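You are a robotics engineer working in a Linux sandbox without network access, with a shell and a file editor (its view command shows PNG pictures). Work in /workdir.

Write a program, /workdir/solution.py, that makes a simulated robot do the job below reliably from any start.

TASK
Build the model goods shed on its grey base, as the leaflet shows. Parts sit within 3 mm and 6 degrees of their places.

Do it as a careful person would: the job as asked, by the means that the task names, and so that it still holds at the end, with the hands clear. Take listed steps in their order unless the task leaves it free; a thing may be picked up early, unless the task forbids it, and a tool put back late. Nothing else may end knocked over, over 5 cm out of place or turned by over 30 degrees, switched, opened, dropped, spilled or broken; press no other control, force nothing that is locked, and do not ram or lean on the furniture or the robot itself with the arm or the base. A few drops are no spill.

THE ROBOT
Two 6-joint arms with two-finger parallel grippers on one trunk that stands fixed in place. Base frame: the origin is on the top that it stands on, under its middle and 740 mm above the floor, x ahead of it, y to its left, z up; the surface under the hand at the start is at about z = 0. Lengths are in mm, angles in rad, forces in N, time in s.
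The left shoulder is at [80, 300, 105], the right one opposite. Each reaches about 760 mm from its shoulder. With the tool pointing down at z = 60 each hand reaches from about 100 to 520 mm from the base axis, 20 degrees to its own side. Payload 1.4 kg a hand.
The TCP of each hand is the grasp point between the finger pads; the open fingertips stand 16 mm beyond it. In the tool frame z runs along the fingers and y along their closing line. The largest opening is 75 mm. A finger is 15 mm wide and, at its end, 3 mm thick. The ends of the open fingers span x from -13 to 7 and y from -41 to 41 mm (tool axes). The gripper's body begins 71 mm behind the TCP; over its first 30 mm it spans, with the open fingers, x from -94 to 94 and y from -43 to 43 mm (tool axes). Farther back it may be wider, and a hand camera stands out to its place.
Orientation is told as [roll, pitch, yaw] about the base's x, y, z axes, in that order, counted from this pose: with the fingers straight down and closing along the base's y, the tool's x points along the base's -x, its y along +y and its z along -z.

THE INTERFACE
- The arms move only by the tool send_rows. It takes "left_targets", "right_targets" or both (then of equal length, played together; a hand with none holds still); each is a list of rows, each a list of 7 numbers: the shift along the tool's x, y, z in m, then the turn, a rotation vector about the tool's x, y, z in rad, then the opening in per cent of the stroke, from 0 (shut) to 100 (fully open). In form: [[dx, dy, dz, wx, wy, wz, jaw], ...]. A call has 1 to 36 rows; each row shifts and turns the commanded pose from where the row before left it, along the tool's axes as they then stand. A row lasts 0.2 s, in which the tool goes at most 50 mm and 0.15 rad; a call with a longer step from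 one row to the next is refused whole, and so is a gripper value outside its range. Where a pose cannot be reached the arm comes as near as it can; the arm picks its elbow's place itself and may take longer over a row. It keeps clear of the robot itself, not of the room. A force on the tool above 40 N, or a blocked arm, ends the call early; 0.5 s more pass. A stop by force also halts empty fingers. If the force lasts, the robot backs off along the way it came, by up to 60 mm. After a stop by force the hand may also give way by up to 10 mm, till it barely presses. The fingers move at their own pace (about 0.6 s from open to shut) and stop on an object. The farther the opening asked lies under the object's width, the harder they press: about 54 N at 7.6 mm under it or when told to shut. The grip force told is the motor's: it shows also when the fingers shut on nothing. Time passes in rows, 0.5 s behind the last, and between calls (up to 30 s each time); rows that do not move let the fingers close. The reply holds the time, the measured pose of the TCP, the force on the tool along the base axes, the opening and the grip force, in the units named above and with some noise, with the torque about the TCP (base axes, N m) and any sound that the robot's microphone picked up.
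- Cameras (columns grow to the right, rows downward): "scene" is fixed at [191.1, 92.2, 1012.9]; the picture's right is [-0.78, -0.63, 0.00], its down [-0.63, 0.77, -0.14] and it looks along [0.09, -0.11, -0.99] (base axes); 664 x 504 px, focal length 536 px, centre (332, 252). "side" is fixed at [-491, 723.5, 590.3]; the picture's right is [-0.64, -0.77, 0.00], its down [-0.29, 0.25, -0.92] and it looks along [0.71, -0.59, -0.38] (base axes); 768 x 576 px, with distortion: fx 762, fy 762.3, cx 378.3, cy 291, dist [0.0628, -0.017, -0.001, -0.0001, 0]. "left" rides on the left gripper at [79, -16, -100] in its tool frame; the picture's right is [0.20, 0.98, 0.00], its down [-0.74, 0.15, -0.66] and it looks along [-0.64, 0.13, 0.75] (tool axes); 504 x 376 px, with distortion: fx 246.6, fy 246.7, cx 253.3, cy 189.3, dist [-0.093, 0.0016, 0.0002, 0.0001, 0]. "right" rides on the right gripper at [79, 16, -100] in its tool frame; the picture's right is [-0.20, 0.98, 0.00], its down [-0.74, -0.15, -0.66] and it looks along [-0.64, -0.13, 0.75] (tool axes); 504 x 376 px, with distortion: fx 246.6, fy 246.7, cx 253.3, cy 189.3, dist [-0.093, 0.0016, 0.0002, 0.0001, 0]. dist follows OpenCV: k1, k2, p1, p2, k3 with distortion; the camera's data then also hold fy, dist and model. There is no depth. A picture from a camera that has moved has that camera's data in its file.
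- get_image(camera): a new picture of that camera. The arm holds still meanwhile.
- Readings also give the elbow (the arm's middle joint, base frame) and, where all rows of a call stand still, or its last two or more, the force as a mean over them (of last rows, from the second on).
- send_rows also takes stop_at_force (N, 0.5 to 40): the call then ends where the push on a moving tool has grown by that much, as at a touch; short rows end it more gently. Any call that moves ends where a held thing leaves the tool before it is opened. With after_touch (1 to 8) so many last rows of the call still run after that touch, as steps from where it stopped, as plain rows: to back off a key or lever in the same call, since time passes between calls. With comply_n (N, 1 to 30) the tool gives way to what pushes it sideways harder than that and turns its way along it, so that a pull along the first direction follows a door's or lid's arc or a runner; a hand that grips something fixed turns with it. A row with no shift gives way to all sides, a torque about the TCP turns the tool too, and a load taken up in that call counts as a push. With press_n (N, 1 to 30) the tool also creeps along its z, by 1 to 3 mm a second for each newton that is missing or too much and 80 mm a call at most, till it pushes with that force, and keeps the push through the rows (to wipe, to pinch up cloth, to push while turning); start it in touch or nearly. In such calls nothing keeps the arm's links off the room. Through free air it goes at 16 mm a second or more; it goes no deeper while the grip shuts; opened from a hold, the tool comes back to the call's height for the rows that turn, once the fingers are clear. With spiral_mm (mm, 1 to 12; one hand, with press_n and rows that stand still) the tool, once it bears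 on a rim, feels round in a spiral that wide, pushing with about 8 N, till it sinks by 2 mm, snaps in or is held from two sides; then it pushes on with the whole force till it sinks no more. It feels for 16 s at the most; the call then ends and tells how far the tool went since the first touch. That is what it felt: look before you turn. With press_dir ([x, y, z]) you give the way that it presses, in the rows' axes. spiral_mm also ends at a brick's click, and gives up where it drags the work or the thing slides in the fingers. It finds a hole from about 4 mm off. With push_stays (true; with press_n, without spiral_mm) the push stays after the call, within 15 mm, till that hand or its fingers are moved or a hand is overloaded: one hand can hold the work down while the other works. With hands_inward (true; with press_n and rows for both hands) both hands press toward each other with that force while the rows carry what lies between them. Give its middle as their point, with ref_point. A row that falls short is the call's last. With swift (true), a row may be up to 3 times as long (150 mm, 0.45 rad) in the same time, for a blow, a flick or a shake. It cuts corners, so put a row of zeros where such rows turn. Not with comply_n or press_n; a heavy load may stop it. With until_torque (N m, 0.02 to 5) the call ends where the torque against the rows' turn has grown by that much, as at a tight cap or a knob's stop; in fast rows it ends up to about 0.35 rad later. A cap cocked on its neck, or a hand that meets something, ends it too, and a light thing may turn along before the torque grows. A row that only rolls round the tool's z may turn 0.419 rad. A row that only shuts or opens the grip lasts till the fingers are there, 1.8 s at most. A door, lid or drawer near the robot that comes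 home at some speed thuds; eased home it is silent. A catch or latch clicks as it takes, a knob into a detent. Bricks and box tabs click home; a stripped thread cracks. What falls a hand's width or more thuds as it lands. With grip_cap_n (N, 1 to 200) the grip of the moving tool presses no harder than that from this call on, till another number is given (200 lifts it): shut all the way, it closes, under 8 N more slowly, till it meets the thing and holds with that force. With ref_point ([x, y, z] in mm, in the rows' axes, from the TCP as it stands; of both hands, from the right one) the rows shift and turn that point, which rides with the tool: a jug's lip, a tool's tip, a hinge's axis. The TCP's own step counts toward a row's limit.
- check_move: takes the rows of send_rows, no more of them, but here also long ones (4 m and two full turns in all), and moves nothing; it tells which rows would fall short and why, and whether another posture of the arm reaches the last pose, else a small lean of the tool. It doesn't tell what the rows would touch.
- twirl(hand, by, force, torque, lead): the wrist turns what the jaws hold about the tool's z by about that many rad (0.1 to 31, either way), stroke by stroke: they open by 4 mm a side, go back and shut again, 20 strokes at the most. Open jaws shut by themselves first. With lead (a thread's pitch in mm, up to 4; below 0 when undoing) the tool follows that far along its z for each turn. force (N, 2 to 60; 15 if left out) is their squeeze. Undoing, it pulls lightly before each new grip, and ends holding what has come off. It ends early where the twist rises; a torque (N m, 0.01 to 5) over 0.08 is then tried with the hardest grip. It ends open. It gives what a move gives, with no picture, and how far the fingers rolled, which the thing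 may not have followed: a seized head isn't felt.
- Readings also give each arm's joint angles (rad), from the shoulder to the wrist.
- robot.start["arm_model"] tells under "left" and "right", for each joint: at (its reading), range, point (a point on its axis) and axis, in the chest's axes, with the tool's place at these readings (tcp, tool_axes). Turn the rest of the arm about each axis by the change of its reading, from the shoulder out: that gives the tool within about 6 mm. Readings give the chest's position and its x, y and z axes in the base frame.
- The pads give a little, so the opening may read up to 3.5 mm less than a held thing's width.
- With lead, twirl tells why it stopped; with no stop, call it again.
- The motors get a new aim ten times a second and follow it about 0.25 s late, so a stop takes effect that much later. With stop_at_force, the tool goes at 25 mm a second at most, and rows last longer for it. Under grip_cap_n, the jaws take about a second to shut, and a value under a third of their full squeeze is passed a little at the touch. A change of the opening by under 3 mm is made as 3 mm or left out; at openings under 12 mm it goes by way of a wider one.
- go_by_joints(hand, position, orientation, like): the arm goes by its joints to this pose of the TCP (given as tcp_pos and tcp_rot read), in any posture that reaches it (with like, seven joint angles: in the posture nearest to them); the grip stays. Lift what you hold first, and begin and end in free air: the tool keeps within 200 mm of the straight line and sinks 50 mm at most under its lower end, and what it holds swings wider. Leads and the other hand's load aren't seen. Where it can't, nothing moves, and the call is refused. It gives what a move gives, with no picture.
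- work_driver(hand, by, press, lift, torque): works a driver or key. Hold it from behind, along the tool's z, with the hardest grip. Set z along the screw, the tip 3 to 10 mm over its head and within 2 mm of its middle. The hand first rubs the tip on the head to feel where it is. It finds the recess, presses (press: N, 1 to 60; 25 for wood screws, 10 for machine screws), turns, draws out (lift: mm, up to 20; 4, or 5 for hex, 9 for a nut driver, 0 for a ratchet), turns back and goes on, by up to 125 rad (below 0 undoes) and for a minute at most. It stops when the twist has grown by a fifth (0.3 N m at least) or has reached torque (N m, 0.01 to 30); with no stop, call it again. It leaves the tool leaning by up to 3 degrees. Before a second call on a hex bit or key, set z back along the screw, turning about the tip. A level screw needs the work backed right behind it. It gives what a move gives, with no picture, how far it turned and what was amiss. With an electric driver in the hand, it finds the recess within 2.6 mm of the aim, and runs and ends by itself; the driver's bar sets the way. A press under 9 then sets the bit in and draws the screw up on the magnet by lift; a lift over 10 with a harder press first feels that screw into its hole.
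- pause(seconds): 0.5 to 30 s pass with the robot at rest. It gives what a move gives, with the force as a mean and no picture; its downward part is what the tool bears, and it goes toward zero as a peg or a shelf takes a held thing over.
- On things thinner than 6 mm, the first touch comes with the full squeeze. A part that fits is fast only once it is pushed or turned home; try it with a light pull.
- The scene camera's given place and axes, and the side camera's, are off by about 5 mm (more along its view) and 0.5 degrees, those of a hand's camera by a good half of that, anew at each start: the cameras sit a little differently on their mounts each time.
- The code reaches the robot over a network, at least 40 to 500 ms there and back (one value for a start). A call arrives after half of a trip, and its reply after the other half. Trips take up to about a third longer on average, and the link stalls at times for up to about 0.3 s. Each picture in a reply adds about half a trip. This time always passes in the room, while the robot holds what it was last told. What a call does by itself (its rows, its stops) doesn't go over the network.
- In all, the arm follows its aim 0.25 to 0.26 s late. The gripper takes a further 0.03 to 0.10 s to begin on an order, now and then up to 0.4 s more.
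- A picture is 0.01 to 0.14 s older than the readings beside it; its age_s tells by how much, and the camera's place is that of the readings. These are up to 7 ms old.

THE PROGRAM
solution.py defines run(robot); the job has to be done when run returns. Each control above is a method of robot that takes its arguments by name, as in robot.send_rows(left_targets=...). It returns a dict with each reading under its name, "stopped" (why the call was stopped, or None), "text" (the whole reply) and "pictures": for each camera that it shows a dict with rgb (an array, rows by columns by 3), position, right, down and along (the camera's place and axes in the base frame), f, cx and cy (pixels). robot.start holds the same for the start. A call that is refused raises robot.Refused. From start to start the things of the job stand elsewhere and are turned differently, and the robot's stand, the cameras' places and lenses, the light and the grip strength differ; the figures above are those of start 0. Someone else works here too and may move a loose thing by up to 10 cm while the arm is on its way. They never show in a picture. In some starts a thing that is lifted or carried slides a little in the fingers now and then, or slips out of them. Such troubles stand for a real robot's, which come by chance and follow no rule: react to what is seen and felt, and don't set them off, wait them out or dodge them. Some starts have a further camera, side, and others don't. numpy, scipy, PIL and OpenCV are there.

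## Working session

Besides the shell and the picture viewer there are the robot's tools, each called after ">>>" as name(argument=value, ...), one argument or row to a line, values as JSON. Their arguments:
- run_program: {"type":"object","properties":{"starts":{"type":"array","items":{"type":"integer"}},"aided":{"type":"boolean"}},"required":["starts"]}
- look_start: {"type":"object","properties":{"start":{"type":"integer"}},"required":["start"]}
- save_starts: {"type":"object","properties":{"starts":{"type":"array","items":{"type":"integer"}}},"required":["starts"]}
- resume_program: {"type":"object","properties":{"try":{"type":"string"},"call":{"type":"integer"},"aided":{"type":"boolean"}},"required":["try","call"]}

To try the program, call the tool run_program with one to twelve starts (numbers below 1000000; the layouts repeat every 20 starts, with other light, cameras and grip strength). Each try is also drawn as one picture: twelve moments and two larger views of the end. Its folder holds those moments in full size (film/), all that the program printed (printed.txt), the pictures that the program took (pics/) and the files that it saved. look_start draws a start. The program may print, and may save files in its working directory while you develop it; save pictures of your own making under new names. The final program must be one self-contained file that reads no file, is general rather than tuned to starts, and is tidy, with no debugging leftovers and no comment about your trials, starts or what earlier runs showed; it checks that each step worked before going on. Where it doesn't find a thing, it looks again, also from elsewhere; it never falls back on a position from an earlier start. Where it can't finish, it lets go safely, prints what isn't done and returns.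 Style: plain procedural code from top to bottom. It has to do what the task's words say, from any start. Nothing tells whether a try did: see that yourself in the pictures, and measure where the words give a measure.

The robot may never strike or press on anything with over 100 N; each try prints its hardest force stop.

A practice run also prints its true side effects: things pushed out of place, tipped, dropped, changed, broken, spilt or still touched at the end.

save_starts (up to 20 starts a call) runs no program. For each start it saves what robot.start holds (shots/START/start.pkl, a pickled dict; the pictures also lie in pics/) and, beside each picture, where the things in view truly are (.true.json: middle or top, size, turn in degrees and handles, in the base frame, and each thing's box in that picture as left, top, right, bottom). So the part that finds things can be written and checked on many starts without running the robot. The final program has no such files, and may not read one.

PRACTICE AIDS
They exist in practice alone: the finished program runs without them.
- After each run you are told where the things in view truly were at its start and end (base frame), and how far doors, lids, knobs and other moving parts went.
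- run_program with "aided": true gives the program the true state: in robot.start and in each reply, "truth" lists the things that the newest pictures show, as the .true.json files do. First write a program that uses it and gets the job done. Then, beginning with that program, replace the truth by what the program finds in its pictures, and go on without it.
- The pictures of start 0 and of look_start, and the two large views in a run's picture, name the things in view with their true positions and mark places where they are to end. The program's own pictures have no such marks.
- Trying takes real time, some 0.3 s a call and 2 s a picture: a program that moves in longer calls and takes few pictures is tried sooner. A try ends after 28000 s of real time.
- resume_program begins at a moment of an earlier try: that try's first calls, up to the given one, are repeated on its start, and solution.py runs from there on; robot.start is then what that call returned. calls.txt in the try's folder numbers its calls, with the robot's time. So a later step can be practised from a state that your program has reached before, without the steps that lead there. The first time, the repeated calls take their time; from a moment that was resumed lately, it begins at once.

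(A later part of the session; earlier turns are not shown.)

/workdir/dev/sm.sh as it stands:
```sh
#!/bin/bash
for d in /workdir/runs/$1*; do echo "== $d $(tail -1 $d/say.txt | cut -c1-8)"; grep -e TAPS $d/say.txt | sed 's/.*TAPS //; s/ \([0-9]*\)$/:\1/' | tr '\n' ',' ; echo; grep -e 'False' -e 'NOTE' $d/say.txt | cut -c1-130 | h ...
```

>>> run_program(
  starts=[2011,2012,2033,2014,2015,2016,2017,2018,2019,2026],
)

```text
start 2011: the program ran to its end; ended at 1881 s after 720 calls; force stops 0; side effects: none; picture: runs/032_start2011/film.png
truly, at the start (base frame, mm): goods shed base middle [263.0, -55.0, 10.0], turned 112.0 degrees; grooved timber post middle [260.0, -227.0, 41.0], turned -90.0 degrees; grooved timber post middle [260.0, -275.0, 41.0], turned -90.0 degrees; grooved timber post middle [260.0, -323.0, 41.0], turned -90.0 degrees; grooved timber post middle [310.0, -227.0, 41.0], turned -90.0 degrees; grooved timber post middle [310.0, -275.0, 41.0], turned -90.0 degrees; grooved timber post middle [310.0, -323.0, 41.0], turned -90.0 degrees; door panel middle [261.0, 127.0, 35.0], turned -90.0 degrees; window panel middle [307.0, 127.0, 35.0], turned -90.0 degrees; window panel middle [353.0, 127.0, 35.0], turned -90.0 degrees; plain brick panel middle [399.0, 127.0, 35.0], turned -90.0 degrees; plastered partition middle [261.0, 217.0, 50.0], turned -90.0 degrees; brick gable middle [330.0, 217.0, 50.0], turned -90.0 degrees; brick gable middle [400.0, 217.0, 50.0], turned -90.0 degrees; ridge beam middle [455.0, 3.0, 8.0], turned 85.0 degrees; slate roof middle [410.0, -278.0, 26.0], turned -96.0 degrees
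truly, at the end (base frame, mm): goods shed base middle [263.0, -55.0, 10.0], turned 112.0 degrees; grooved timber post middle [229.0, -79.0, 42.0], turned 21.0 degrees; grooved timber post middle [279.0, 14.0, 42.0], turned 22.0 degrees; grooved timber post middle [204.0, -16.0, 42.0], turned -68.0 degrees; grooved timber post middle [329.0, -113.0, 42.0], turned -68.0 degrees; grooved timber post middle [254.0, -142.0, 42.0], turned 22.0 degrees; grooved timber post middle [304.0, -50.0, 42.0], turned 112.0 degrees; door panel middle [316.0, -82.0, 49.0], turned -69.0 degrees; window panel middle [216.0, -47.0, 49.0], turned -68.0 degrees; window panel middle [292.0, -19.0, 49.0], turned -68.0 degrees; plain brick panel middle [242.0, -111.0, 49.0], turned -69.0 degrees; plastered partition middle [266.0, -65.0, 64.0], turned -159.0 degrees; brick gable middle [291.0, -128.0, 64.0], turned -158.0 degrees; brick gable middle [241.0, -1.0, 64.0], turned 22.0 degrees; ridge beam middle [266.0, -64.0, 106.0], turned 112.0 degrees; slate roof middle [266.0, -65.0, 101.0], turned 111.0 degrees
Not done: barrel, pot

start 2012: the program ran to its end; ended at 1742 s after 688 calls; force stops 0; side effects: none; picture: runs/032_start2012/film.png
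truly, at the start (base frame, mm): goods shed base middle [118.0, -569.0, 10.0], turned -118.0 degrees; grooved timber post middle [260.0, -527.0, 41.0], turned -90.0 degrees; grooved timber post middle [260.0, -575.0, 41.0], turned -90.0 degrees; grooved timber post middle [260.0, -623.0, 41.0], turned -90.0 degrees; grooved timber post middle [310.0, -527.0, 41.0], turned -90.0 degrees; grooved timber post middle [310.0, -575.0, 41.0], turned -90.0 degrees; grooved timber post middle [310.0, -623.0, 41.0], turned -90.0 degrees; door panel middle [261.0, -173.0, 35.0], turned -90.0 degrees; window panel middle [307.0, -173.0, 35.0], turned -90.0 degrees; window panel middle [353.0, -173.0, 35.0], turned -90.0 degrees; plain brick panel middle [399.0, -173.0, 35.0], turned -90.0 degrees; plastered partition middle [261.0, -83.0, 50.0], turned -90.0 degrees; brick gable middle [330.0, -83.0, 50.0], turned -90.0 degrees; brick gable middle [400.0, -83.0, 50.0], turned -90.0 degrees; ridge beam middle [475.0, -60.0, 8.0], turned -127.0 degrees; slate roof middle [358.0, -372.0, 26.0], turned 37.0 degrees
truly, at the end (base frame, mm): goods shed base middle [118.0, -569.0, 10.0], turned -118.0 degrees; grooved timber post middle [158.0, -579.0, 42.0], turned 151.0 degrees; grooved timber post middle [55.0, -601.0, 42.0], turned 61.0 degrees; grooved timber post middle [126.0, -639.0, 42.0], turned 152.0 degrees; grooved timber post middle [120.0, -481.0, 42.0], turned 152.0 degrees; grooved timber post middle [190.0, -519.0, 42.0], turned 152.0 degrees; grooved timber post middle [88.0, -541.0, 42.0], turned -28.0 degrees; door panel middle [105.0, -511.0, 49.0], turned 61.0 degrees; window panel middle [142.0, -609.0, 49.0], turned 62.0 degrees; window panel middle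 [72.0, -571.0, 49.0], turned 62.0 degrees; plain brick panel middle [174.0, -549.0, 49.0], turned 61.0 degrees; plastered partition middle [123.0, -561.0, 64.0], turned 151.0 degrees; brick gable middle [155.0, -500.0, 64.0], turned 151.0 degrees; brick gable middle [91.0, -621.0, 64.0], turned 152.0 degrees; ridge beam middle [123.0, -559.0, 106.0], turned 62.0 degrees; slate roof middle [123.0, -560.0, 101.0], turned -118.0 degrees
Not done: pot

start 2033: the program ran to its end; ended at 1879 s after 719 calls; force stops 0; side effects: none; picture: runs/032_start2033/film.png
truly, at the start (base frame, mm): goods shed base middle [270.0, -10.0, 10.0], turned -88.0 degrees; grooved timber post middle [210.0, -177.0, 41.0], turned -90.0 degrees; grooved timber post middle [210.0, -225.0, 41.0], turned -90.0 degrees; grooved timber post middle [210.0, -273.0, 41.0], turned -90.0 degrees; grooved timber post middle [260.0, -177.0, 41.0], turned -90.0 degrees; grooved timber post middle [260.0, -225.0, 41.0], turned -90.0 degrees; grooved timber post middle [260.0, -273.0, 41.0], turned -90.0 degrees; door panel middle [211.0, 177.0, 35.0], turned -90.0 degrees; window panel middle [257.0, 177.0, 35.0], turned -90.0 degrees; window panel middle [303.0, 177.0, 35.0], turned -90.0 degrees; plain brick panel middle [349.0, 177.0, 35.0], turned -90.0 degrees; plastered partition middle [211.0, 267.0, 50.0], turned -90.0 degrees; brick gable middle [280.0, 267.0, 50.0], turned -90.0 degrees; brick gable middle [350.0, 267.0, 50.0], turned -90.0 degrees; ridge beam middle [427.0, 160.0, 8.0], turned -125.0 degrees; slate roof middle [416.0, -203.0, 26.0], turned -87.0 degrees
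truly, at the end (base frame, mm): goods shed base middle [270.0, -10.0, 10.0], turned -88.0 degrees; grooved timber post middle [310.0, 1.0, 42.0], turned 2.0 degrees; grooved timber post middle [232.0, -70.0, 42.0], turned 2.0 degrees; grooved timber post middle [312.0, -67.0, 42.0], turned 92.0 degrees; grooved timber post middle [227.0, 67.0, 42.0], turned 2.0 degrees; grooved timber post middle [307.0, 69.0, 42.0], turned -178.0 degrees; grooved timber post middle [229.0, -1.0, 42.0], turned 92.0 degrees; door panel middle [228.0, 33.0, 49.0], turned -89.0 degrees; window panel middle [311.0, -33.0, 49.0], turned -88.0 degrees; window panel middle [230.0, -36.0, 49.0], turned -88.0 degrees; plain brick panel middle [309.0, 36.0, 49.0], turned -88.0 degrees; plastered partition middle [270.0, 0.0, 64.0], turned 2.0 degrees; brick gable middle [268.0, 68.0, 64.0], turned -178.0 degrees; brick gable middle [272.0, -68.0, 64.0], turned -178.0 degrees; ridge beam middle [270.0, -1.0, 106.0], turned 91.0 degrees; slate roof middle [270.0, 0.0, 101.0], turned -88.0 degrees
The shed is built.

start 2014: the program ran to its end; ended at 1811 s after 716 calls; force stops 0; side effects: none; picture: runs/032_start2014/film.png
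truly, at the start (base frame, mm): goods shed base middle [334.0, -56.0, 10.0], turned -105.0 degrees; grooved timber post middle [210.0, -227.0, 41.0], turned -90.0 degrees; grooved timber post middle [210.0, -275.0, 41.0], turned -90.0 degrees; grooved timber post middle [210.0, -323.0, 41.0], turned -90.0 degrees; grooved timber post middle [260.0, -227.0, 41.0], turned -90.0 degrees; grooved timber post middle [260.0, -275.0, 41.0], turned -90.0 degrees; grooved timber post middle [260.0, -323.0, 41.0], turned -90.0 degrees; door panel middle [211.0, 127.0, 35.0], turned -90.0 degrees; window panel middle [257.0, 127.0, 35.0], turned -90.0 degrees; window panel middle [303.0, 127.0, 35.0], turned -90.0 degrees; plain brick panel middle [349.0, 127.0, 35.0], turned -90.0 degrees; plastered partition middle [211.0, 217.0, 50.0], turned -90.0 degrees; brick gable middle [280.0, 217.0, 50.0], turned -90.0 degrees; brick gable middle [350.0, 217.0, 50.0], turned -90.0 degrees; ridge beam middle [400.0, 159.0, 8.0], turned 77.0 degrees; slate roof middle [409.0, -312.0, 26.0], turned -91.0 degrees
truly, at the end (base frame, mm): goods shed base middle [334.0, -56.0, 10.0], turned -105.0 degrees; grooved timber post middle [376.0, -57.0, 42.0], turned -105.0 degrees; grooved timber post middle [281.0, -102.0, 42.0], turned 166.0 degrees; grooved timber post middle [358.0, -123.0, 42.0], turned 75.0 degrees; grooved timber post middle [316.0, 30.0, 42.0], turned -15.0 degrees; grooved timber post middle [393.0, 9.0, 42.0], turned -15.0 degrees; grooved timber post middle [298.0, -36.0, 42.0], turned -15.0 degrees; door panel middle [307.0, -3.0, 49.0], turned -106.0 degrees; window panel middle [367.0, -90.0, 49.0], turned -105.0 degrees; window panel middle [289.0, -68.0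, 49.0], turned -105.0 degrees; plain brick panel middle [385.0, -23.0, 49.0], turned -106.0 degrees; plastered partition middle [337.0, -46.0, 64.0], turned -15.0 degrees; brick gable middle [354.0, 20.0, 64.0], turned 165.0 degrees; brick gable middle [320.0, -113.0, 64.0], turned 165.0 degrees; ridge beam middle [337.0, -47.0, 106.0], turned 75.0 degrees; slate roof middle [337.0, -47.0, 101.0], turned -105.0 degrees
The shed is built.

start 2015: the program ran to its end; ended at 1668 s after 693 calls; force stops 0; side effects: none; picture: runs/032_start2015/film.png
truly, at the start (base frame, mm): goods shed base middle [382.0, -14.0, 10.0], turned -92.0 degrees; grooved timber post middle [260.0, -177.0, 41.0], turned -90.0 degrees; grooved timber post middle [260.0, -225.0, 41.0], turned -90.0 degrees; grooved timber post middle [260.0, -273.0, 41.0], turned -90.0 degrees; grooved timber post middle [310.0, -177.0, 41.0], turned -90.0 degrees; grooved timber post middle [310.0, -225.0, 41.0], turned -90.0 degrees; grooved timber post middle [310.0, -273.0, 41.0], turned -90.0 degrees; door panel middle [261.0, 177.0, 35.0], turned -90.0 degrees; window panel middle [307.0, 177.0, 35.0], turned -90.0 degrees; window panel middle [353.0, 177.0, 35.0], turned -90.0 degrees; plain brick panel middle [399.0, 177.0, 35.0], turned -90.0 degrees; plastered partition middle [261.0, 267.0, 50.0], turned -90.0 degrees; brick gable middle [330.0, 267.0, 50.0], turned -90.0 degrees; brick gable middle [400.0, 267.0, 50.0], turned -90.0 degrees; ridge beam middle [442.0, 188.0, 8.0], turned -85.0 degrees; slate roof middle [433.0, -231.0, 26.0], turned 108.0 degrees
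truly, at the end (base frame, mm): goods shed base middle [382.0, -14.0, 10.0], turned -92.0 degrees; grooved timber post middle [422.0, -5.0, 42.0], turned 178.0 degrees; grooved timber post middle [340.0, -70.0, 42.0], turned -2.0 degrees; grooved timber post middle [420.0, -73.0, 42.0], turned 88.0 degrees; grooved timber post middle [345.0, 66.0, 42.0], turned -92.0 degrees; grooved timber post middle [425.0, 63.0, 42.0], turned 178.0 degrees; grooved timber post middle [342.0, -2.0, 42.0], turned 178.0 degrees; door panel middle [343.0, 33.0, 49.0], turned -92.0 degrees; window panel middle [422.0, -40.0, 49.0], turned -92.0 degrees; window panel middle [341.0, -35.0, 49.0], turned -92.0 degrees; plain brick panel middle [423.0, 30.0, 49.0], turned -92.0 degrees; plastered partition middle [382.0, -4.0, 64.0], turned -2.0 degrees; brick gable middle [385.0, 64.0, 64.0], turned 178.0 degrees; brick gable middle [380.0, -72.0, 64.0], turned 178.0 degrees; ridge beam middle [382.0, -5.0, 106.0], turned -92.0 degrees; slate roof middle [382.0, -4.0, 101.0], turned -92.0 degrees
The shed is built.

start 2016: the program ran to its end; ended at 1427 s after 632 calls; force stops 0; side effects: none; picture: runs/032_start2016/film.png
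truly, at the start (base frame, mm): goods shed base middle [321.0, 19.0, 10.0], turned 3.0 degrees; grooved timber post middle [210.0, -127.0, 41.0], turned -90.0 degrees; grooved timber post middle [210.0, -175.0, 41.0], turned -90.0 degrees; grooved timber post middle [210.0, -223.0, 41.0], turned -90.0 degrees; grooved timber post middle [260.0, -127.0, 41.0], turned -90.0 degrees; grooved timber post middle [260.0, -175.0, 41.0], turned -90.0 degrees; grooved timber post middle [260.0, -223.0, 41.0], turned -90.0 degrees; door panel middle [211.0, 227.0, 35.0], turned -90.0 degrees; window panel middle [257.0, 227.0, 35.0], turned -90.0 degrees; window panel middle [303.0, 227.0, 35.0], turned -90.0 degrees; plain brick panel middle [349.0, 227.0, 35.0], turned -90.0 degrees; plastered partition middle [211.0, 317.0, 50.0], turned -90.0 degrees; brick gable middle [280.0, 317.0, 50.0], turned -90.0 degrees; brick gable middle [350.0, 317.0, 50.0], turned -90.0 degrees; ridge beam middle [431.0, 215.0, 8.0], turned -90.0 degrees; slate roof middle [397.0, -170.0, 26.0], turned -103.0 degrees
truly, at the end (base frame, mm): goods shed base middle [321.0, 19.0, 10.0], turned 2.0 degrees; grooved timber post middle [309.0, 59.0, 42.0], turned 2.0 degrees; grooved timber post middle [381.0, -18.0, 42.0], turned -178.0 degrees; grooved timber post middle [377.0, 62.0, 42.0], turned -177.0 degrees; grooved timber post middle [244.0, -24.0, 42.0], turned -87.0 degrees; grooved timber post middle [241.0, 56.0, 42.0], turned -177.0 degrees; grooved timber post middle [312.0, -21.0, 42.0], turned 3.0 degrees; door panel middle [278.0, -22.0, 49.0], turned 2.0 degrees; window panel middle [343.0, 60.0, 49.0], turned 3.0 degrees; window panel middle [346.0, -19.0, 49.0], turned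 -177.0 degrees; plain brick panel middle [274.0, 57.0, 49.0], turned -177.0 degrees; plastered partition middle [311.0, 19.0, 64.0], turned 92.0 degrees; brick gable middle [243.0, 16.0, 64.0], turned 93.0 degrees; brick gable middle [379.0, 22.0, 64.0], turned 92.0 degrees; slate roof middle [311.0, 19.0, 101.0], turned 2.0 degrees; brick chimney middle [361.0, 21.0, 139.0], turned -178.0 degrees
The shed is built.

start 2017: the program ran to its end; ended at 1657 s after 737 calls; force stops 0; side effects: none; picture: runs/032_start2017/film.png
truly, at the start (base frame, mm): goods shed base middle [332.0, -43.0, 10.0], turned -87.0 degrees; grooved timber post middle [260.0, -227.0, 41.0], turned -90.0 degrees; grooved timber post middle [260.0, -275.0, 41.0], turned -90.0 degrees; grooved timber post middle [260.0, -323.0, 41.0], turned -90.0 degrees; grooved timber post middle [310.0, -227.0, 41.0], turned -90.0 degrees; grooved timber post middle [310.0, -275.0, 41.0], turned -90.0 degrees; grooved timber post middle [310.0, -323.0, 41.0], turned -90.0 degrees; door panel middle [261.0, 127.0, 35.0], turned -90.0 degrees; window panel middle [307.0, 127.0, 35.0], turned -90.0 degrees; window panel middle [353.0, 127.0, 35.0], turned -90.0 degrees; plain brick panel middle [399.0, 127.0, 35.0], turned -90.0 degrees; plastered partition middle [261.0, 217.0, 50.0], turned -90.0 degrees; brick gable middle [330.0, 217.0, 50.0], turned -90.0 degrees; brick gable middle [400.0, 217.0, 50.0], turned -90.0 degrees; ridge beam middle [468.0, 227.0, 8.0], turned 90.0 degrees; slate roof middle [427.0, -279.0, 26.0], turned -84.0 degrees
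truly, at the end (base frame, mm): goods shed base middle [332.0, -43.0, 10.0], turned -87.0 degrees; grooved timber post middle [371.0, -31.0, 42.0], turned -177.0 degrees; grooved timber post middle [296.0, -103.0, 42.0], turned -86.0 degrees; grooved timber post middle [375.0, -99.0, 42.0], turned 3.0 degrees; grooved timber post middle [287.0, 32.0, 42.0], turned 3.0 degrees; grooved timber post middle [367.0, 37.0, 42.0], turned -87.0 degrees; grooved timber post middle [291.0, -35.0, 42.0], turned -87.0 degrees; door panel middle [289.0, -1.0, 49.0], turned -87.0 degrees; window panel middle [373.0, -64.0, 49.0], turned -87.0 degrees; window panel middle [293.0, -69.0, 49.0], turned -86.0 degrees; plain brick panel middle [370.0, 4.0, 49.0], turned -87.0 degrees; plastered partition middle [332.0, -33.0, 64.0], turned 3.0 degrees; brick gable middle [327.0, 35.0, 64.0], turned -176.0 degrees; brick gable middle [336.0, -101.0, 64.0], turned 3.0 degrees; ridge beam middle [331.0, -33.0, 106.0], turned -86.0 degrees; slate roof middle [332.0, -33.0, 101.0], turned -86.0 degrees
The shed is built.

start 2018: the program ran to its end; ended at 1522 s after 700 calls; force stops 0; side effects: none; picture: runs/032_start2018/film.png
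truly, at the start (base frame, mm): goods shed base middle [341.0, -64.0, 10.0], turned 94.0 degrees; grooved timber post middle [260.0, -227.0, 41.0], turned -90.0 degrees; grooved timber post middle [260.0, -275.0, 41.0], turned -90.0 degrees; grooved timber post middle [260.0, -323.0, 41.0], turned -90.0 degrees; grooved timber post middle [310.0, -227.0, 41.0], turned -90.0 degrees; grooved timber post middle [310.0, -275.0, 41.0], turned -90.0 degrees; grooved timber post middle [310.0, -323.0, 41.0], turned -90.0 degrees; door panel middle [261.0, 127.0, 35.0], turned -90.0 degrees; window panel middle [307.0, 127.0, 35.0], turned -90.0 degrees; window panel middle [353.0, 127.0, 35.0], turned -90.0 degrees; plain brick panel middle [399.0, 127.0, 35.0], turned -90.0 degrees; plastered partition middle [261.0, 217.0, 50.0], turned -90.0 degrees; brick gable middle [330.0, 217.0, 50.0], turned -90.0 degrees; brick gable middle [400.0, 217.0, 50.0], turned -90.0 degrees; ridge beam middle [172.0, 119.0, 8.0], turned -76.0 degrees; slate roof middle [423.0, -284.0, 26.0], turned 7.0 degrees
truly, at the end (base frame, mm): goods shed base middle [341.0, -64.0, 10.0], turned 94.0 degrees; grooved timber post middle [302.0, -77.0, 42.0], turned 4.0 degrees; grooved timber post middle [377.0, -3.0, 42.0], turned -176.0 degrees; grooved timber post middle [297.0, -10.0, 42.0], turned 4.0 degrees; grooved timber post middle [387.0, -139.0, 42.0], turned 95.0 degrees; grooved timber post middle [307.0, -146.0, 42.0], turned -176.0 degrees; grooved timber post middle [382.0, -71.0, 42.0], turned 95.0 degrees; door panel middle [385.0, -106.0, 49.0], turned -86.0 degrees; window panel middle [299.0, -43.0, 49.0], turned -86.0 degrees; window panel middle [380.0, -37.0, 49.0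], turned -86.0 degrees; plain brick panel middle [305.0, -112.0, 49.0], turned -86.0 degrees; plastered partition middle [341.0, -75.0, 64.0], turned 4.0 degrees; brick gable middle [347.0, -143.0, 64.0], turned -176.0 degrees; brick gable middle [336.0, -6.0, 64.0], turned -175.0 degrees; ridge beam middle [341.0, -75.0, 106.0], turned -86.0 degrees; slate roof middle [341.0, -74.0, 101.0], turned 94.0 degrees
The shed is built.

start 2019: the program ran to its end; ended at 1755 s after 719 calls; force stops 0; side effects: none; picture: runs/032_start2019/film.png
truly, at the start (base frame, mm): goods shed base middle [332.0, -52.0, 10.0], turned -92.0 degrees; grooved timber post middle [260.0, -227.0, 41.0], turned -90.0 degrees; grooved timber post middle [260.0, -275.0, 41.0], turned -90.0 degrees; grooved timber post middle [260.0, -323.0, 41.0], turned -90.0 degrees; grooved timber post middle [310.0, -227.0, 41.0], turned -90.0 degrees; grooved timber post middle [310.0, -275.0, 41.0], turned -90.0 degrees; grooved timber post middle [310.0, -323.0, 41.0], turned -90.0 degrees; door panel middle [261.0, 127.0, 35.0], turned -90.0 degrees; window panel middle [307.0, 127.0, 35.0], turned -90.0 degrees; window panel middle [353.0, 127.0, 35.0], turned -90.0 degrees; plain brick panel middle [399.0, 127.0, 35.0], turned -90.0 degrees; plastered partition middle [261.0, 217.0, 50.0], turned -90.0 degrees; brick gable middle [330.0, 217.0, 50.0], turned -90.0 degrees; brick gable middle [400.0, 217.0, 50.0], turned -90.0 degrees; ridge beam middle [203.0, 225.0, 8.0], turned -115.0 degrees; slate roof middle [418.0, -274.0, 26.0], turned -75.0 degrees
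truly, at the end (base frame, mm): goods shed base middle [332.0, -52.0, 10.0], turned -92.0 degrees; grooved timber post middle [373.0, -43.0, 42.0], turned -3.0 degrees; grooved timber post middle [290.0, -108.0, 42.0], turned -2.0 degrees; grooved timber post middle [370.0, -111.0, 42.0], turned -2.0 degrees; grooved timber post middle [295.0, 28.0, 42.0], turned 178.0 degrees; grooved timber post middle [375.0, 25.0, 42.0], turned 178.0 degrees; grooved timber post middle [292.0, -40.0, 42.0], turned -2.0 degrees; door panel middle [294.0, -5.0, 49.0], turned -93.0 degrees; window panel middle [371.0, -77.0, 49.0], turned -92.0 degrees; window panel middle [291.0, -74.0, 49.0], turned -92.0 degrees; plain brick panel middle [374.0, -8.0, 49.0], turned -93.0 degrees; plastered partition middle [332.0, -41.0, 64.0], turned -2.0 degrees; brick gable middle [334.0, 27.0, 64.0], turned 178.0 degrees; brick gable middle [330.0, -110.0, 64.0], turned 178.0 degrees; ridge beam middle [332.0, -41.0, 106.0], turned 88.0 degrees; slate roof middle [332.0, -41.0, 101.0], turned -92.0 degrees
The shed is built.

start 2026: the program ran to its end; ended at 1597 s after 744 calls; force stops 0; side effects: none; picture: runs/032_start2026/film.png
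truly, at the start (base frame, mm): goods shed base middle [337.0, -46.0, 10.0], turned -89.0 degrees; grooved timber post middle [260.0, -227.0, 41.0], turned -90.0 degrees; grooved timber post middle [260.0, -275.0, 41.0], turned -90.0 degrees; grooved timber post middle [260.0, -323.0, 41.0], turned -90.0 degrees; grooved timber post middle [310.0, -227.0, 41.0], turned -90.0 degrees; grooved timber post middle [310.0, -275.0, 41.0], turned -90.0 degrees; grooved timber post middle [310.0, -323.0, 41.0], turned -90.0 degrees; door panel middle [261.0, 127.0, 35.0], turned -90.0 degrees; window panel middle [307.0, 127.0, 35.0], turned -90.0 degrees; window panel middle [353.0, 127.0, 35.0], turned -90.0 degrees; plain brick panel middle [399.0, 127.0, 35.0], turned -90.0 degrees; plastered partition middle [261.0, 217.0, 50.0], turned -90.0 degrees; brick gable middle [330.0, 217.0, 50.0], turned -90.0 degrees; brick gable middle [400.0, 217.0, 50.0], turned -90.0 degrees; ridge beam middle [583.0, 191.0, 8.0], turned -175.0 degrees; slate roof middle [430.0, -265.0, 26.0], turned -90.0 degrees
truly, at the end (base frame, mm): goods shed base middle [337.0, -46.0, 10.0], turned -89.0 degrees; grooved timber post middle [376.0, -36.0, 42.0], turned 0.0 degrees; grooved timber post middle [297.0, -105.0, 42.0], turned -89.0 degrees; grooved timber post middle [377.0, -104.0, 42.0], turned 1.0 degrees; grooved timber post middle [296.0, 32.0, 42.0], turned -89.0 degrees; grooved timber post middle [376.0, 33.0, 42.0], turned -179.0 degrees; grooved timber post middle [296.0, -36.0, 42.0], turned 1.0 degrees; window panel middle [376.0, -69.0, 49.0], turned -89.0 degrees; window panel middle [296.0, -70.0, 49.0], turned -89.0 degrees; plain brick panel middle [376.0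, -1.0, 49.0], turned -90.0 degrees; plastered partition middle [336.0, -36.0, 64.0], turned -179.0 degrees; brick gable middle [335.0, 32.0, 64.0], turned -179.0 degrees; brick gable middle [337.0, -104.0, 64.0], turned 1.0 degrees; ridge beam middle [336.0, -36.0, 106.0], turned 91.0 degrees; slate roof middle [336.0, -36.0, 101.0], turned -89.0 degrees; brick chimney middle [337.0, -86.0, 139.0], turned 91.0 degrees
The shed is built.
```

```bash
cd /workdir/dev; ./sm.sh 032 7 | cut -c1-250
```

```text
== /workdir/runs/032_start2011 [1893] E
post 1:1,post 2:1,post 3:1,post 4:1,post 5:1,post 6:1,partition:1,gable 1:1,gable 2:1,plain:1,window 1:1,door:1,window 2:1,beam:1,roof:2,chimney:1,vent:1,
[1093] spot window 2 -> False 0.1s
[1454] spot vent -> False 0.1s
[1516] take right barrel -> False 15.8s
[1542] take right barrel -> False 15.5s
[1543] route right -> False 0.4s
[1544] route right -> False 0.6s
[1546] route right -> False 0.4s
Not done: barrel, pot
== /workdir/runs/032_start2012 [1753] E
post 1:2,post 2:1,post 3:1,post 4:1,post 5:1,post 6:1,partition:1,gable 1:1,gable 2:1,plain:1,window 1:1,door:1,window 2:1,beam:1,roof:1,chimney:1,vent:1,barrel:1,pot:1,
[177] spot beam -> False 0.1s
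[481]   NOTE slid [ 0.77  0.79 -0.05  0.75  0.62  0.53] [-0.4   0.03 -3.29  0.05 -0.2   0.07]
[487]   NOTE slid [ 0.86 -0.05 -0.05  0.87  0.86  0.8 ] [-0.17  0.01  6.4   0.04  0.54 -0.  ]
[499]   NOTE slid [0.75 0.82] [-0.16  0.01 -4.05 -0.   -0.32 -0.01]
[557]   NOTE slid [0.87 0.78 0.87] [ 0.08 -0.    2.63  0.   -0.12 -0.01]
[562]   NOTE slid [0.8  0.88] [-0.02  0.01 -4.11 -0.01  0.19 -0.02]
[712] NOTE recheck partition False [-0.17  1.2   0.32 -0.56 -0.28 -2.52]
Not done: pot
== /workdir/runs/032_start2014 [1807] E
post 1:1,post 2:1,post 3:1,post 4:1,post 5:1,post 6:1,partition:1,gable 1:2,gable 2:1,plain:2,window 1:1,door:1,window 2:1,beam:1,roof:1,chimney:1,vent:1,barrel:1,pot:1,roof:2,
[247] spot vent -> False 0.1s
[771] NOTE recheck post 1 False [ 0.06 -0.06  0.33 -0.01 -0.07  0.01]
[832]   NOTE slid [ 0.73  0.77  0.77 -0.06  0.49  0.5 ] [-1.37  0.04 -0.81  0.09 -1.32  0.06]
[913]   NOTE slid [ 0.72  0.71 -0.06  0.72] [ 0.68 -0.01  2.11 -0.01  2.47  0.01]
[957] NOTE recheck post 4 False [ 0.07 -0.07  0.38 -0.15 -0.1  -0.02]
[1562] spot barrel -> False 0.0s
[1676] NOTE recheck roof True [-2.11 -0.34 -0.06 -0.03 -0.04  0.34]
The shed is built.
== /workdir/runs/032_start2015 [1666] E
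post 1:1,post 2:2,post 3:2,post 4:1,post 5:1,post 6:1,partition:1,gable 1:1,gable 2:1,gable 2:1,plain:1,window 1:1,door:1,window 2:1,beam:1,roof:1,chimney:1,vent:1,barrel:1,pot:1,
[231] spot beam -> False 0.1s
[244] spot chimney -> False 0.2s
[258] spot chimney -> False 0.1s
[258] inspect chimney -> False 19.5s
[885]   NOTE slid [0.64 0.72 0.69 0.49 0.34 0.23] [-0.97  0.11 -1.74  0.22 -0.86  0.22]
[948]   NOTE slid [0.66 0.78 0.78 0.78 0.6  0.41] [ 1.16  0.    2.66 -0.1  -4.53  0.08]
[1539] spot barrel -> False 0.0s
The shed is built.
== /workdir/runs/032_start2016 [1497] E
post 1:1,post 2:1,post 3:1,post 4:1,post 5:1,post 6:1,partition:1,gable 1:1,gable 2:1,plain:1,window 1:1,door:1,window 2:1,beam:1,roof:2,chimney:1,vent:1,barrel:1,pot:1,
[495]   NOTE slid [ 0.67 -0.07  0.73  0.72  0.4   0.31] [ 0.22  0.02  2.16  0.07 -0.53 -0.08]
[676]   NOTE slid [0.38 0.64 0.7  0.72 0.68 0.59] [ 1.29  0.02  5.2   0.03 -3.42  0.05]
[731]   NOTE slid [ 0.72  0.83 -0.06 -0.06  0.53  0.28] [-0.9  -0.05 -0.5  -0.11 -1.44  0.15]
[1072]   NOTE slid [0.42 0.44 0.45 0.45 0.45 0.03 0.45 0.24 0.23 0.04 0.44 0.23 0.14 0.05] [-1.03  0.05  0.04  0.07  2.54 -0.01]
[1155]   NOTE slid [0.4  0.65 0.65 0.65 0.65 0.17] [ 1.51 -0.02  1.88  0.05 -2.48 -0.09]
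[1357] spot barrel -> False 0.0s
[1460] NOTE recheck roof True [ 0.06  0.5  -0.15 -0.01 -0.06 -0.05]
The shed is built.
== /workdir/runs/032_start2017 [1827] E
post 1:1,post 2:1,post 3:3,post 4:1,post 5:1,post 6:1,partition:1,gable 1:1,gable 2:1,plain:1,window 1:1,door:1,window 2:5,beam:2,roof:2,chimney:1,vent:1,barrel:1,pot:1,roof:2,
[368]   NOTE slid [ 0.81  0.81 -0.05  0.5   0.49  0.57] [-0.42  0.05 -4.43 -0.04  1.51 -0.01]
[398]   NOTE slid [0.58 0.41 0.51 0.55 0.58 0.41] [-0.39 -0.02  4.64 -0.09 -0.08  0.06]
[1002]   NOTE slid [ 0.76  0.8  -0.05  0.73] [-0.42 -0.   -1.58  0.02 -3.7   0.03]
[1022]   NOTE slid [ 0.64 -0.08  0.65  0.6   0.52  0.31] [ 0.86  0.    1.27 -0.    2.49  0.  ]
[1128]   NOTE slid [ 0.76  0.8  -0.05  0.74  0.75] [-0.5  -0.02 -1.97 -0.   -4.08  0.02]
[1144]   NOTE slid [0.57 0.6  0.64 0.65 0.53 0.25] [ 1.26  0.01  2.18 -0.02  2.14 -0.  ]
[1170] NOTE recheck partition False [ 0.65  0.12  0.29  0.05  0.03 -0.01]
The shed is built.
== /workdir/runs/032_start2018 [1591] E
post 1:2,post 2:1,post 3:1,post 4:3,post 5:1,post 6:2,partition:1,gable 1:1,gable 2:1,plain:1,window 1:1,door:1,window 2:1,beam:1,roof:2,chimney:1,vent:2,barrel:1,pot:1,
[291]   NOTE slid [ 0.7  -0.06 -0.06  0.72  0.45  0.48] [-0.16  0.    0.74 -0.    2.98 -0.02]
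[298]   NOTE slid [0.57 0.59 0.62 0.42 0.44 0.33] [-0.08 -0.   -0.53  0.   -3.2  -0.02]
[458]   NOTE slid [ 0.68 -0.07 -0.07  0.72  0.63  0.5 ] [-0.31  0.02  1.19 -0.08  2.89 -0.02]
[473]   NOTE slid [ 0.64  0.68 -0.08 -0.08 -0.08  0.45] [ 0.35 -0.01 -1.14  0.06 -2.65 -0.03]
[743]   NOTE slid [0.7  0.71 0.77 0.73 0.55 0.55] [-1.04 -0.03 -0.33  0.09 -1.49 -0.06]
[964]   NOTE slid [ 0.65  0.73  0.71  0.74 -0.08 -0.08] [-0.79 -0.02 -0.13  0.07 -1.58 -0.01]
[1023]   NOTE slid [ 0.68  0.73 -0.07 -0.07 -0.07 -0.07] [-0.6  -0.02 -0.92 -0.08 -1.14  0.06]
The shed is built.
== /workdir/runs/032_start2019 [1719] E
post 1:3,post 2:2,post 3:1,post 4:1,post 5:1,post 6:1,partition:1,gable 1:1,gable 2:1,plain:1,window 1:1,door:1,window 2:1,beam:1,roof:1,chimney:1,vent:1,barrel:1,pot:1,
[677]   NOTE slid [0.6  0.64 0.65 0.65 0.44 0.52] [ 0.72  0.05  1.46 -0.04 -2.51  0.08]
[708] NOTE recheck post 3 False [-0.31  0.09  0.42 -0.02 -0.03  0.18]
[1058]   NOTE slid [ 0.54  0.56 -0.1  -0.1   0.4   0.29] [-0.5  -0.03 -1.05 -0.07 -1.18  0.01]
[1070]   NOTE slid [ 0.69 -0.07  0.68  0.69  0.58  0.42] [ 0.24 -0.    1.22  0.03  2.01 -0.02]
[1175] NOTE dropped roof [ 416.51 -275.36   92.02] stopped in row 16 (right hand): the held thing left the tool; the commanded pos
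[1176] take right roof -> False 29.3s
[1235] spot roof -> False 1.1s
The shed is built.
== /workdir/runs/032_start2026 [1696] E
post 1:2,post 2:1,post 3:2,post 4:1,post 5:1,post 6:1,partition:1,partition:1,gable 1:1,gable 2:1,gable 2:1,plain:1,window 1:1,door:1,window 2:1,beam:1,beam:1,roof:1,chimney:1,vent:1,barrel:3,pot:2,
[220] spot chimney -> False 0.1s
[227] spot chimney -> False 0.1s
[227] inspect chimney -> False 19.4s
[705]   NOTE slid [0.45 0.43 0.51 0.49 0.3  0.11] [ 1.82  0.06  2.64  0.21 -3.56  0.19]
[912] NOTE recheck post 5 False [-0.11 -0.15  0.37 -0.06 -0.08  0.01]
[947]   NOTE slid [0.69 0.72 0.71 0.6  0.5  0.44] [-0.78 -0.04 -1.28 -0.02 -1.21  0.02]
[1578] spot barrel -> False 0.0s
The shed is built.
== /workdir/runs/032_start2033 [1820] E
post 1:1,post 2:1,post 3:1,post 4:1,post 5:1,post 6:1,partition:1,gable 1:1,gable 2:1,plain:1,window 1:1,door:1,window 2:1,beam:2,beam:1,roof:1,chimney:1,vent:1,barrel:1,pot:1,
[216] spot roof -> False 1.7s
[225] spot roof -> False 0.7s
[225] inspect roof -> False 24.6s
[1085]   NOTE slid [ 0.66 -0.07  0.66  0.68  0.48  0.39] [ 0.37  0.02  1.33  0.02  1.62 -0.03]
[1093]   NOTE slid [0.   0.75] [-0.74  0.   -1.33 -0.01 -1.55 -0.  ]
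[1166]   NOTE slid [ 0.38 -0.14 -0.14  0.14  0.35  0.22  0.17  0.44  0.3  -0.08  0.36  0.29  0.19 -0.09] [ 3.79  0.    5.77 -0.   
[1578] spot vent -> False 0.1s
The shed is built.
```

```bash
cd /workdir; ls; ls dev dev/src; wc -l dev/src/*; ls runs | tail -15
```

```text
dev
pics
runs
shots
solution.py
start0
v
dev:
__pycache__
a.txt
b.txt
build.sh
bundle.py
camu.py
core.py
diag.py
dv.py
e1.py
e31.py
e32.py
e33.py
e34.py
ed.py
ed1.py
expl.py
f.sh
final.py
fitshape.py
g9.pkl
g9b.pkl
g9c.pkl
kin.py
lab.py
main_chk.py
main_dev.py
main_drop.py
mk.py
old
par.json
par2.json
plan.py
plan2.py
plan3.py
reg.pkl
res.py
resid.py
s9.pkl
sca.pkl
scb.pkl
shp.py
slide.py
sm.sh
src
src_030
src_031
src_032
t1.py
t10.py
t11.py
t12.py
t13.py
t14.py
t15.py
t16.py
t17.py
t18.py
t19.py
t2.py
t20.py
t21.py
t3.py
t30.py
t31.py
t32.py
t33.py
t34.py
t35.py
t36.py
t37.py
t4.py
t40.py
t41.py
t42.py
t43.py
t44.py
t45.py
t5.py
t6.py
t7.py
t8.py
t9.py
trail.pkl

dev/src:
a_math.py
b_shapes.py
c_parts.py
d_map.py
e_vision.py
f_arms.py
g_plan.py
h_find.py
h_gone.py
h_look.py
i_grasp.py
j_build.py
k_run.py
    85 dev/src/a_math.py
   132 dev/src/b_shapes.py
   112 dev/src/c_parts.py
   103 dev/src/d_map.py
   253 dev/src/e_vision.py
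   216 dev/src/f_arms.py
   159 dev/src/g_plan.py
   110 dev/src/h_find.py
    99 dev/src/h_gone.py
   286 dev/src/h_look.py
   148 dev/src/i_grasp.py
   289 dev/src/j_build.py
    16 dev/src/k_run.py
  2008 total
030_start2025
031_start2013
031_start2030
031_start2045
031_start2046
032_start2011
032_start2012
032_start2014
032_start2015
032_start2016
032_start2017
032_start2018
032_start2019
032_start2026
032_start2033
```

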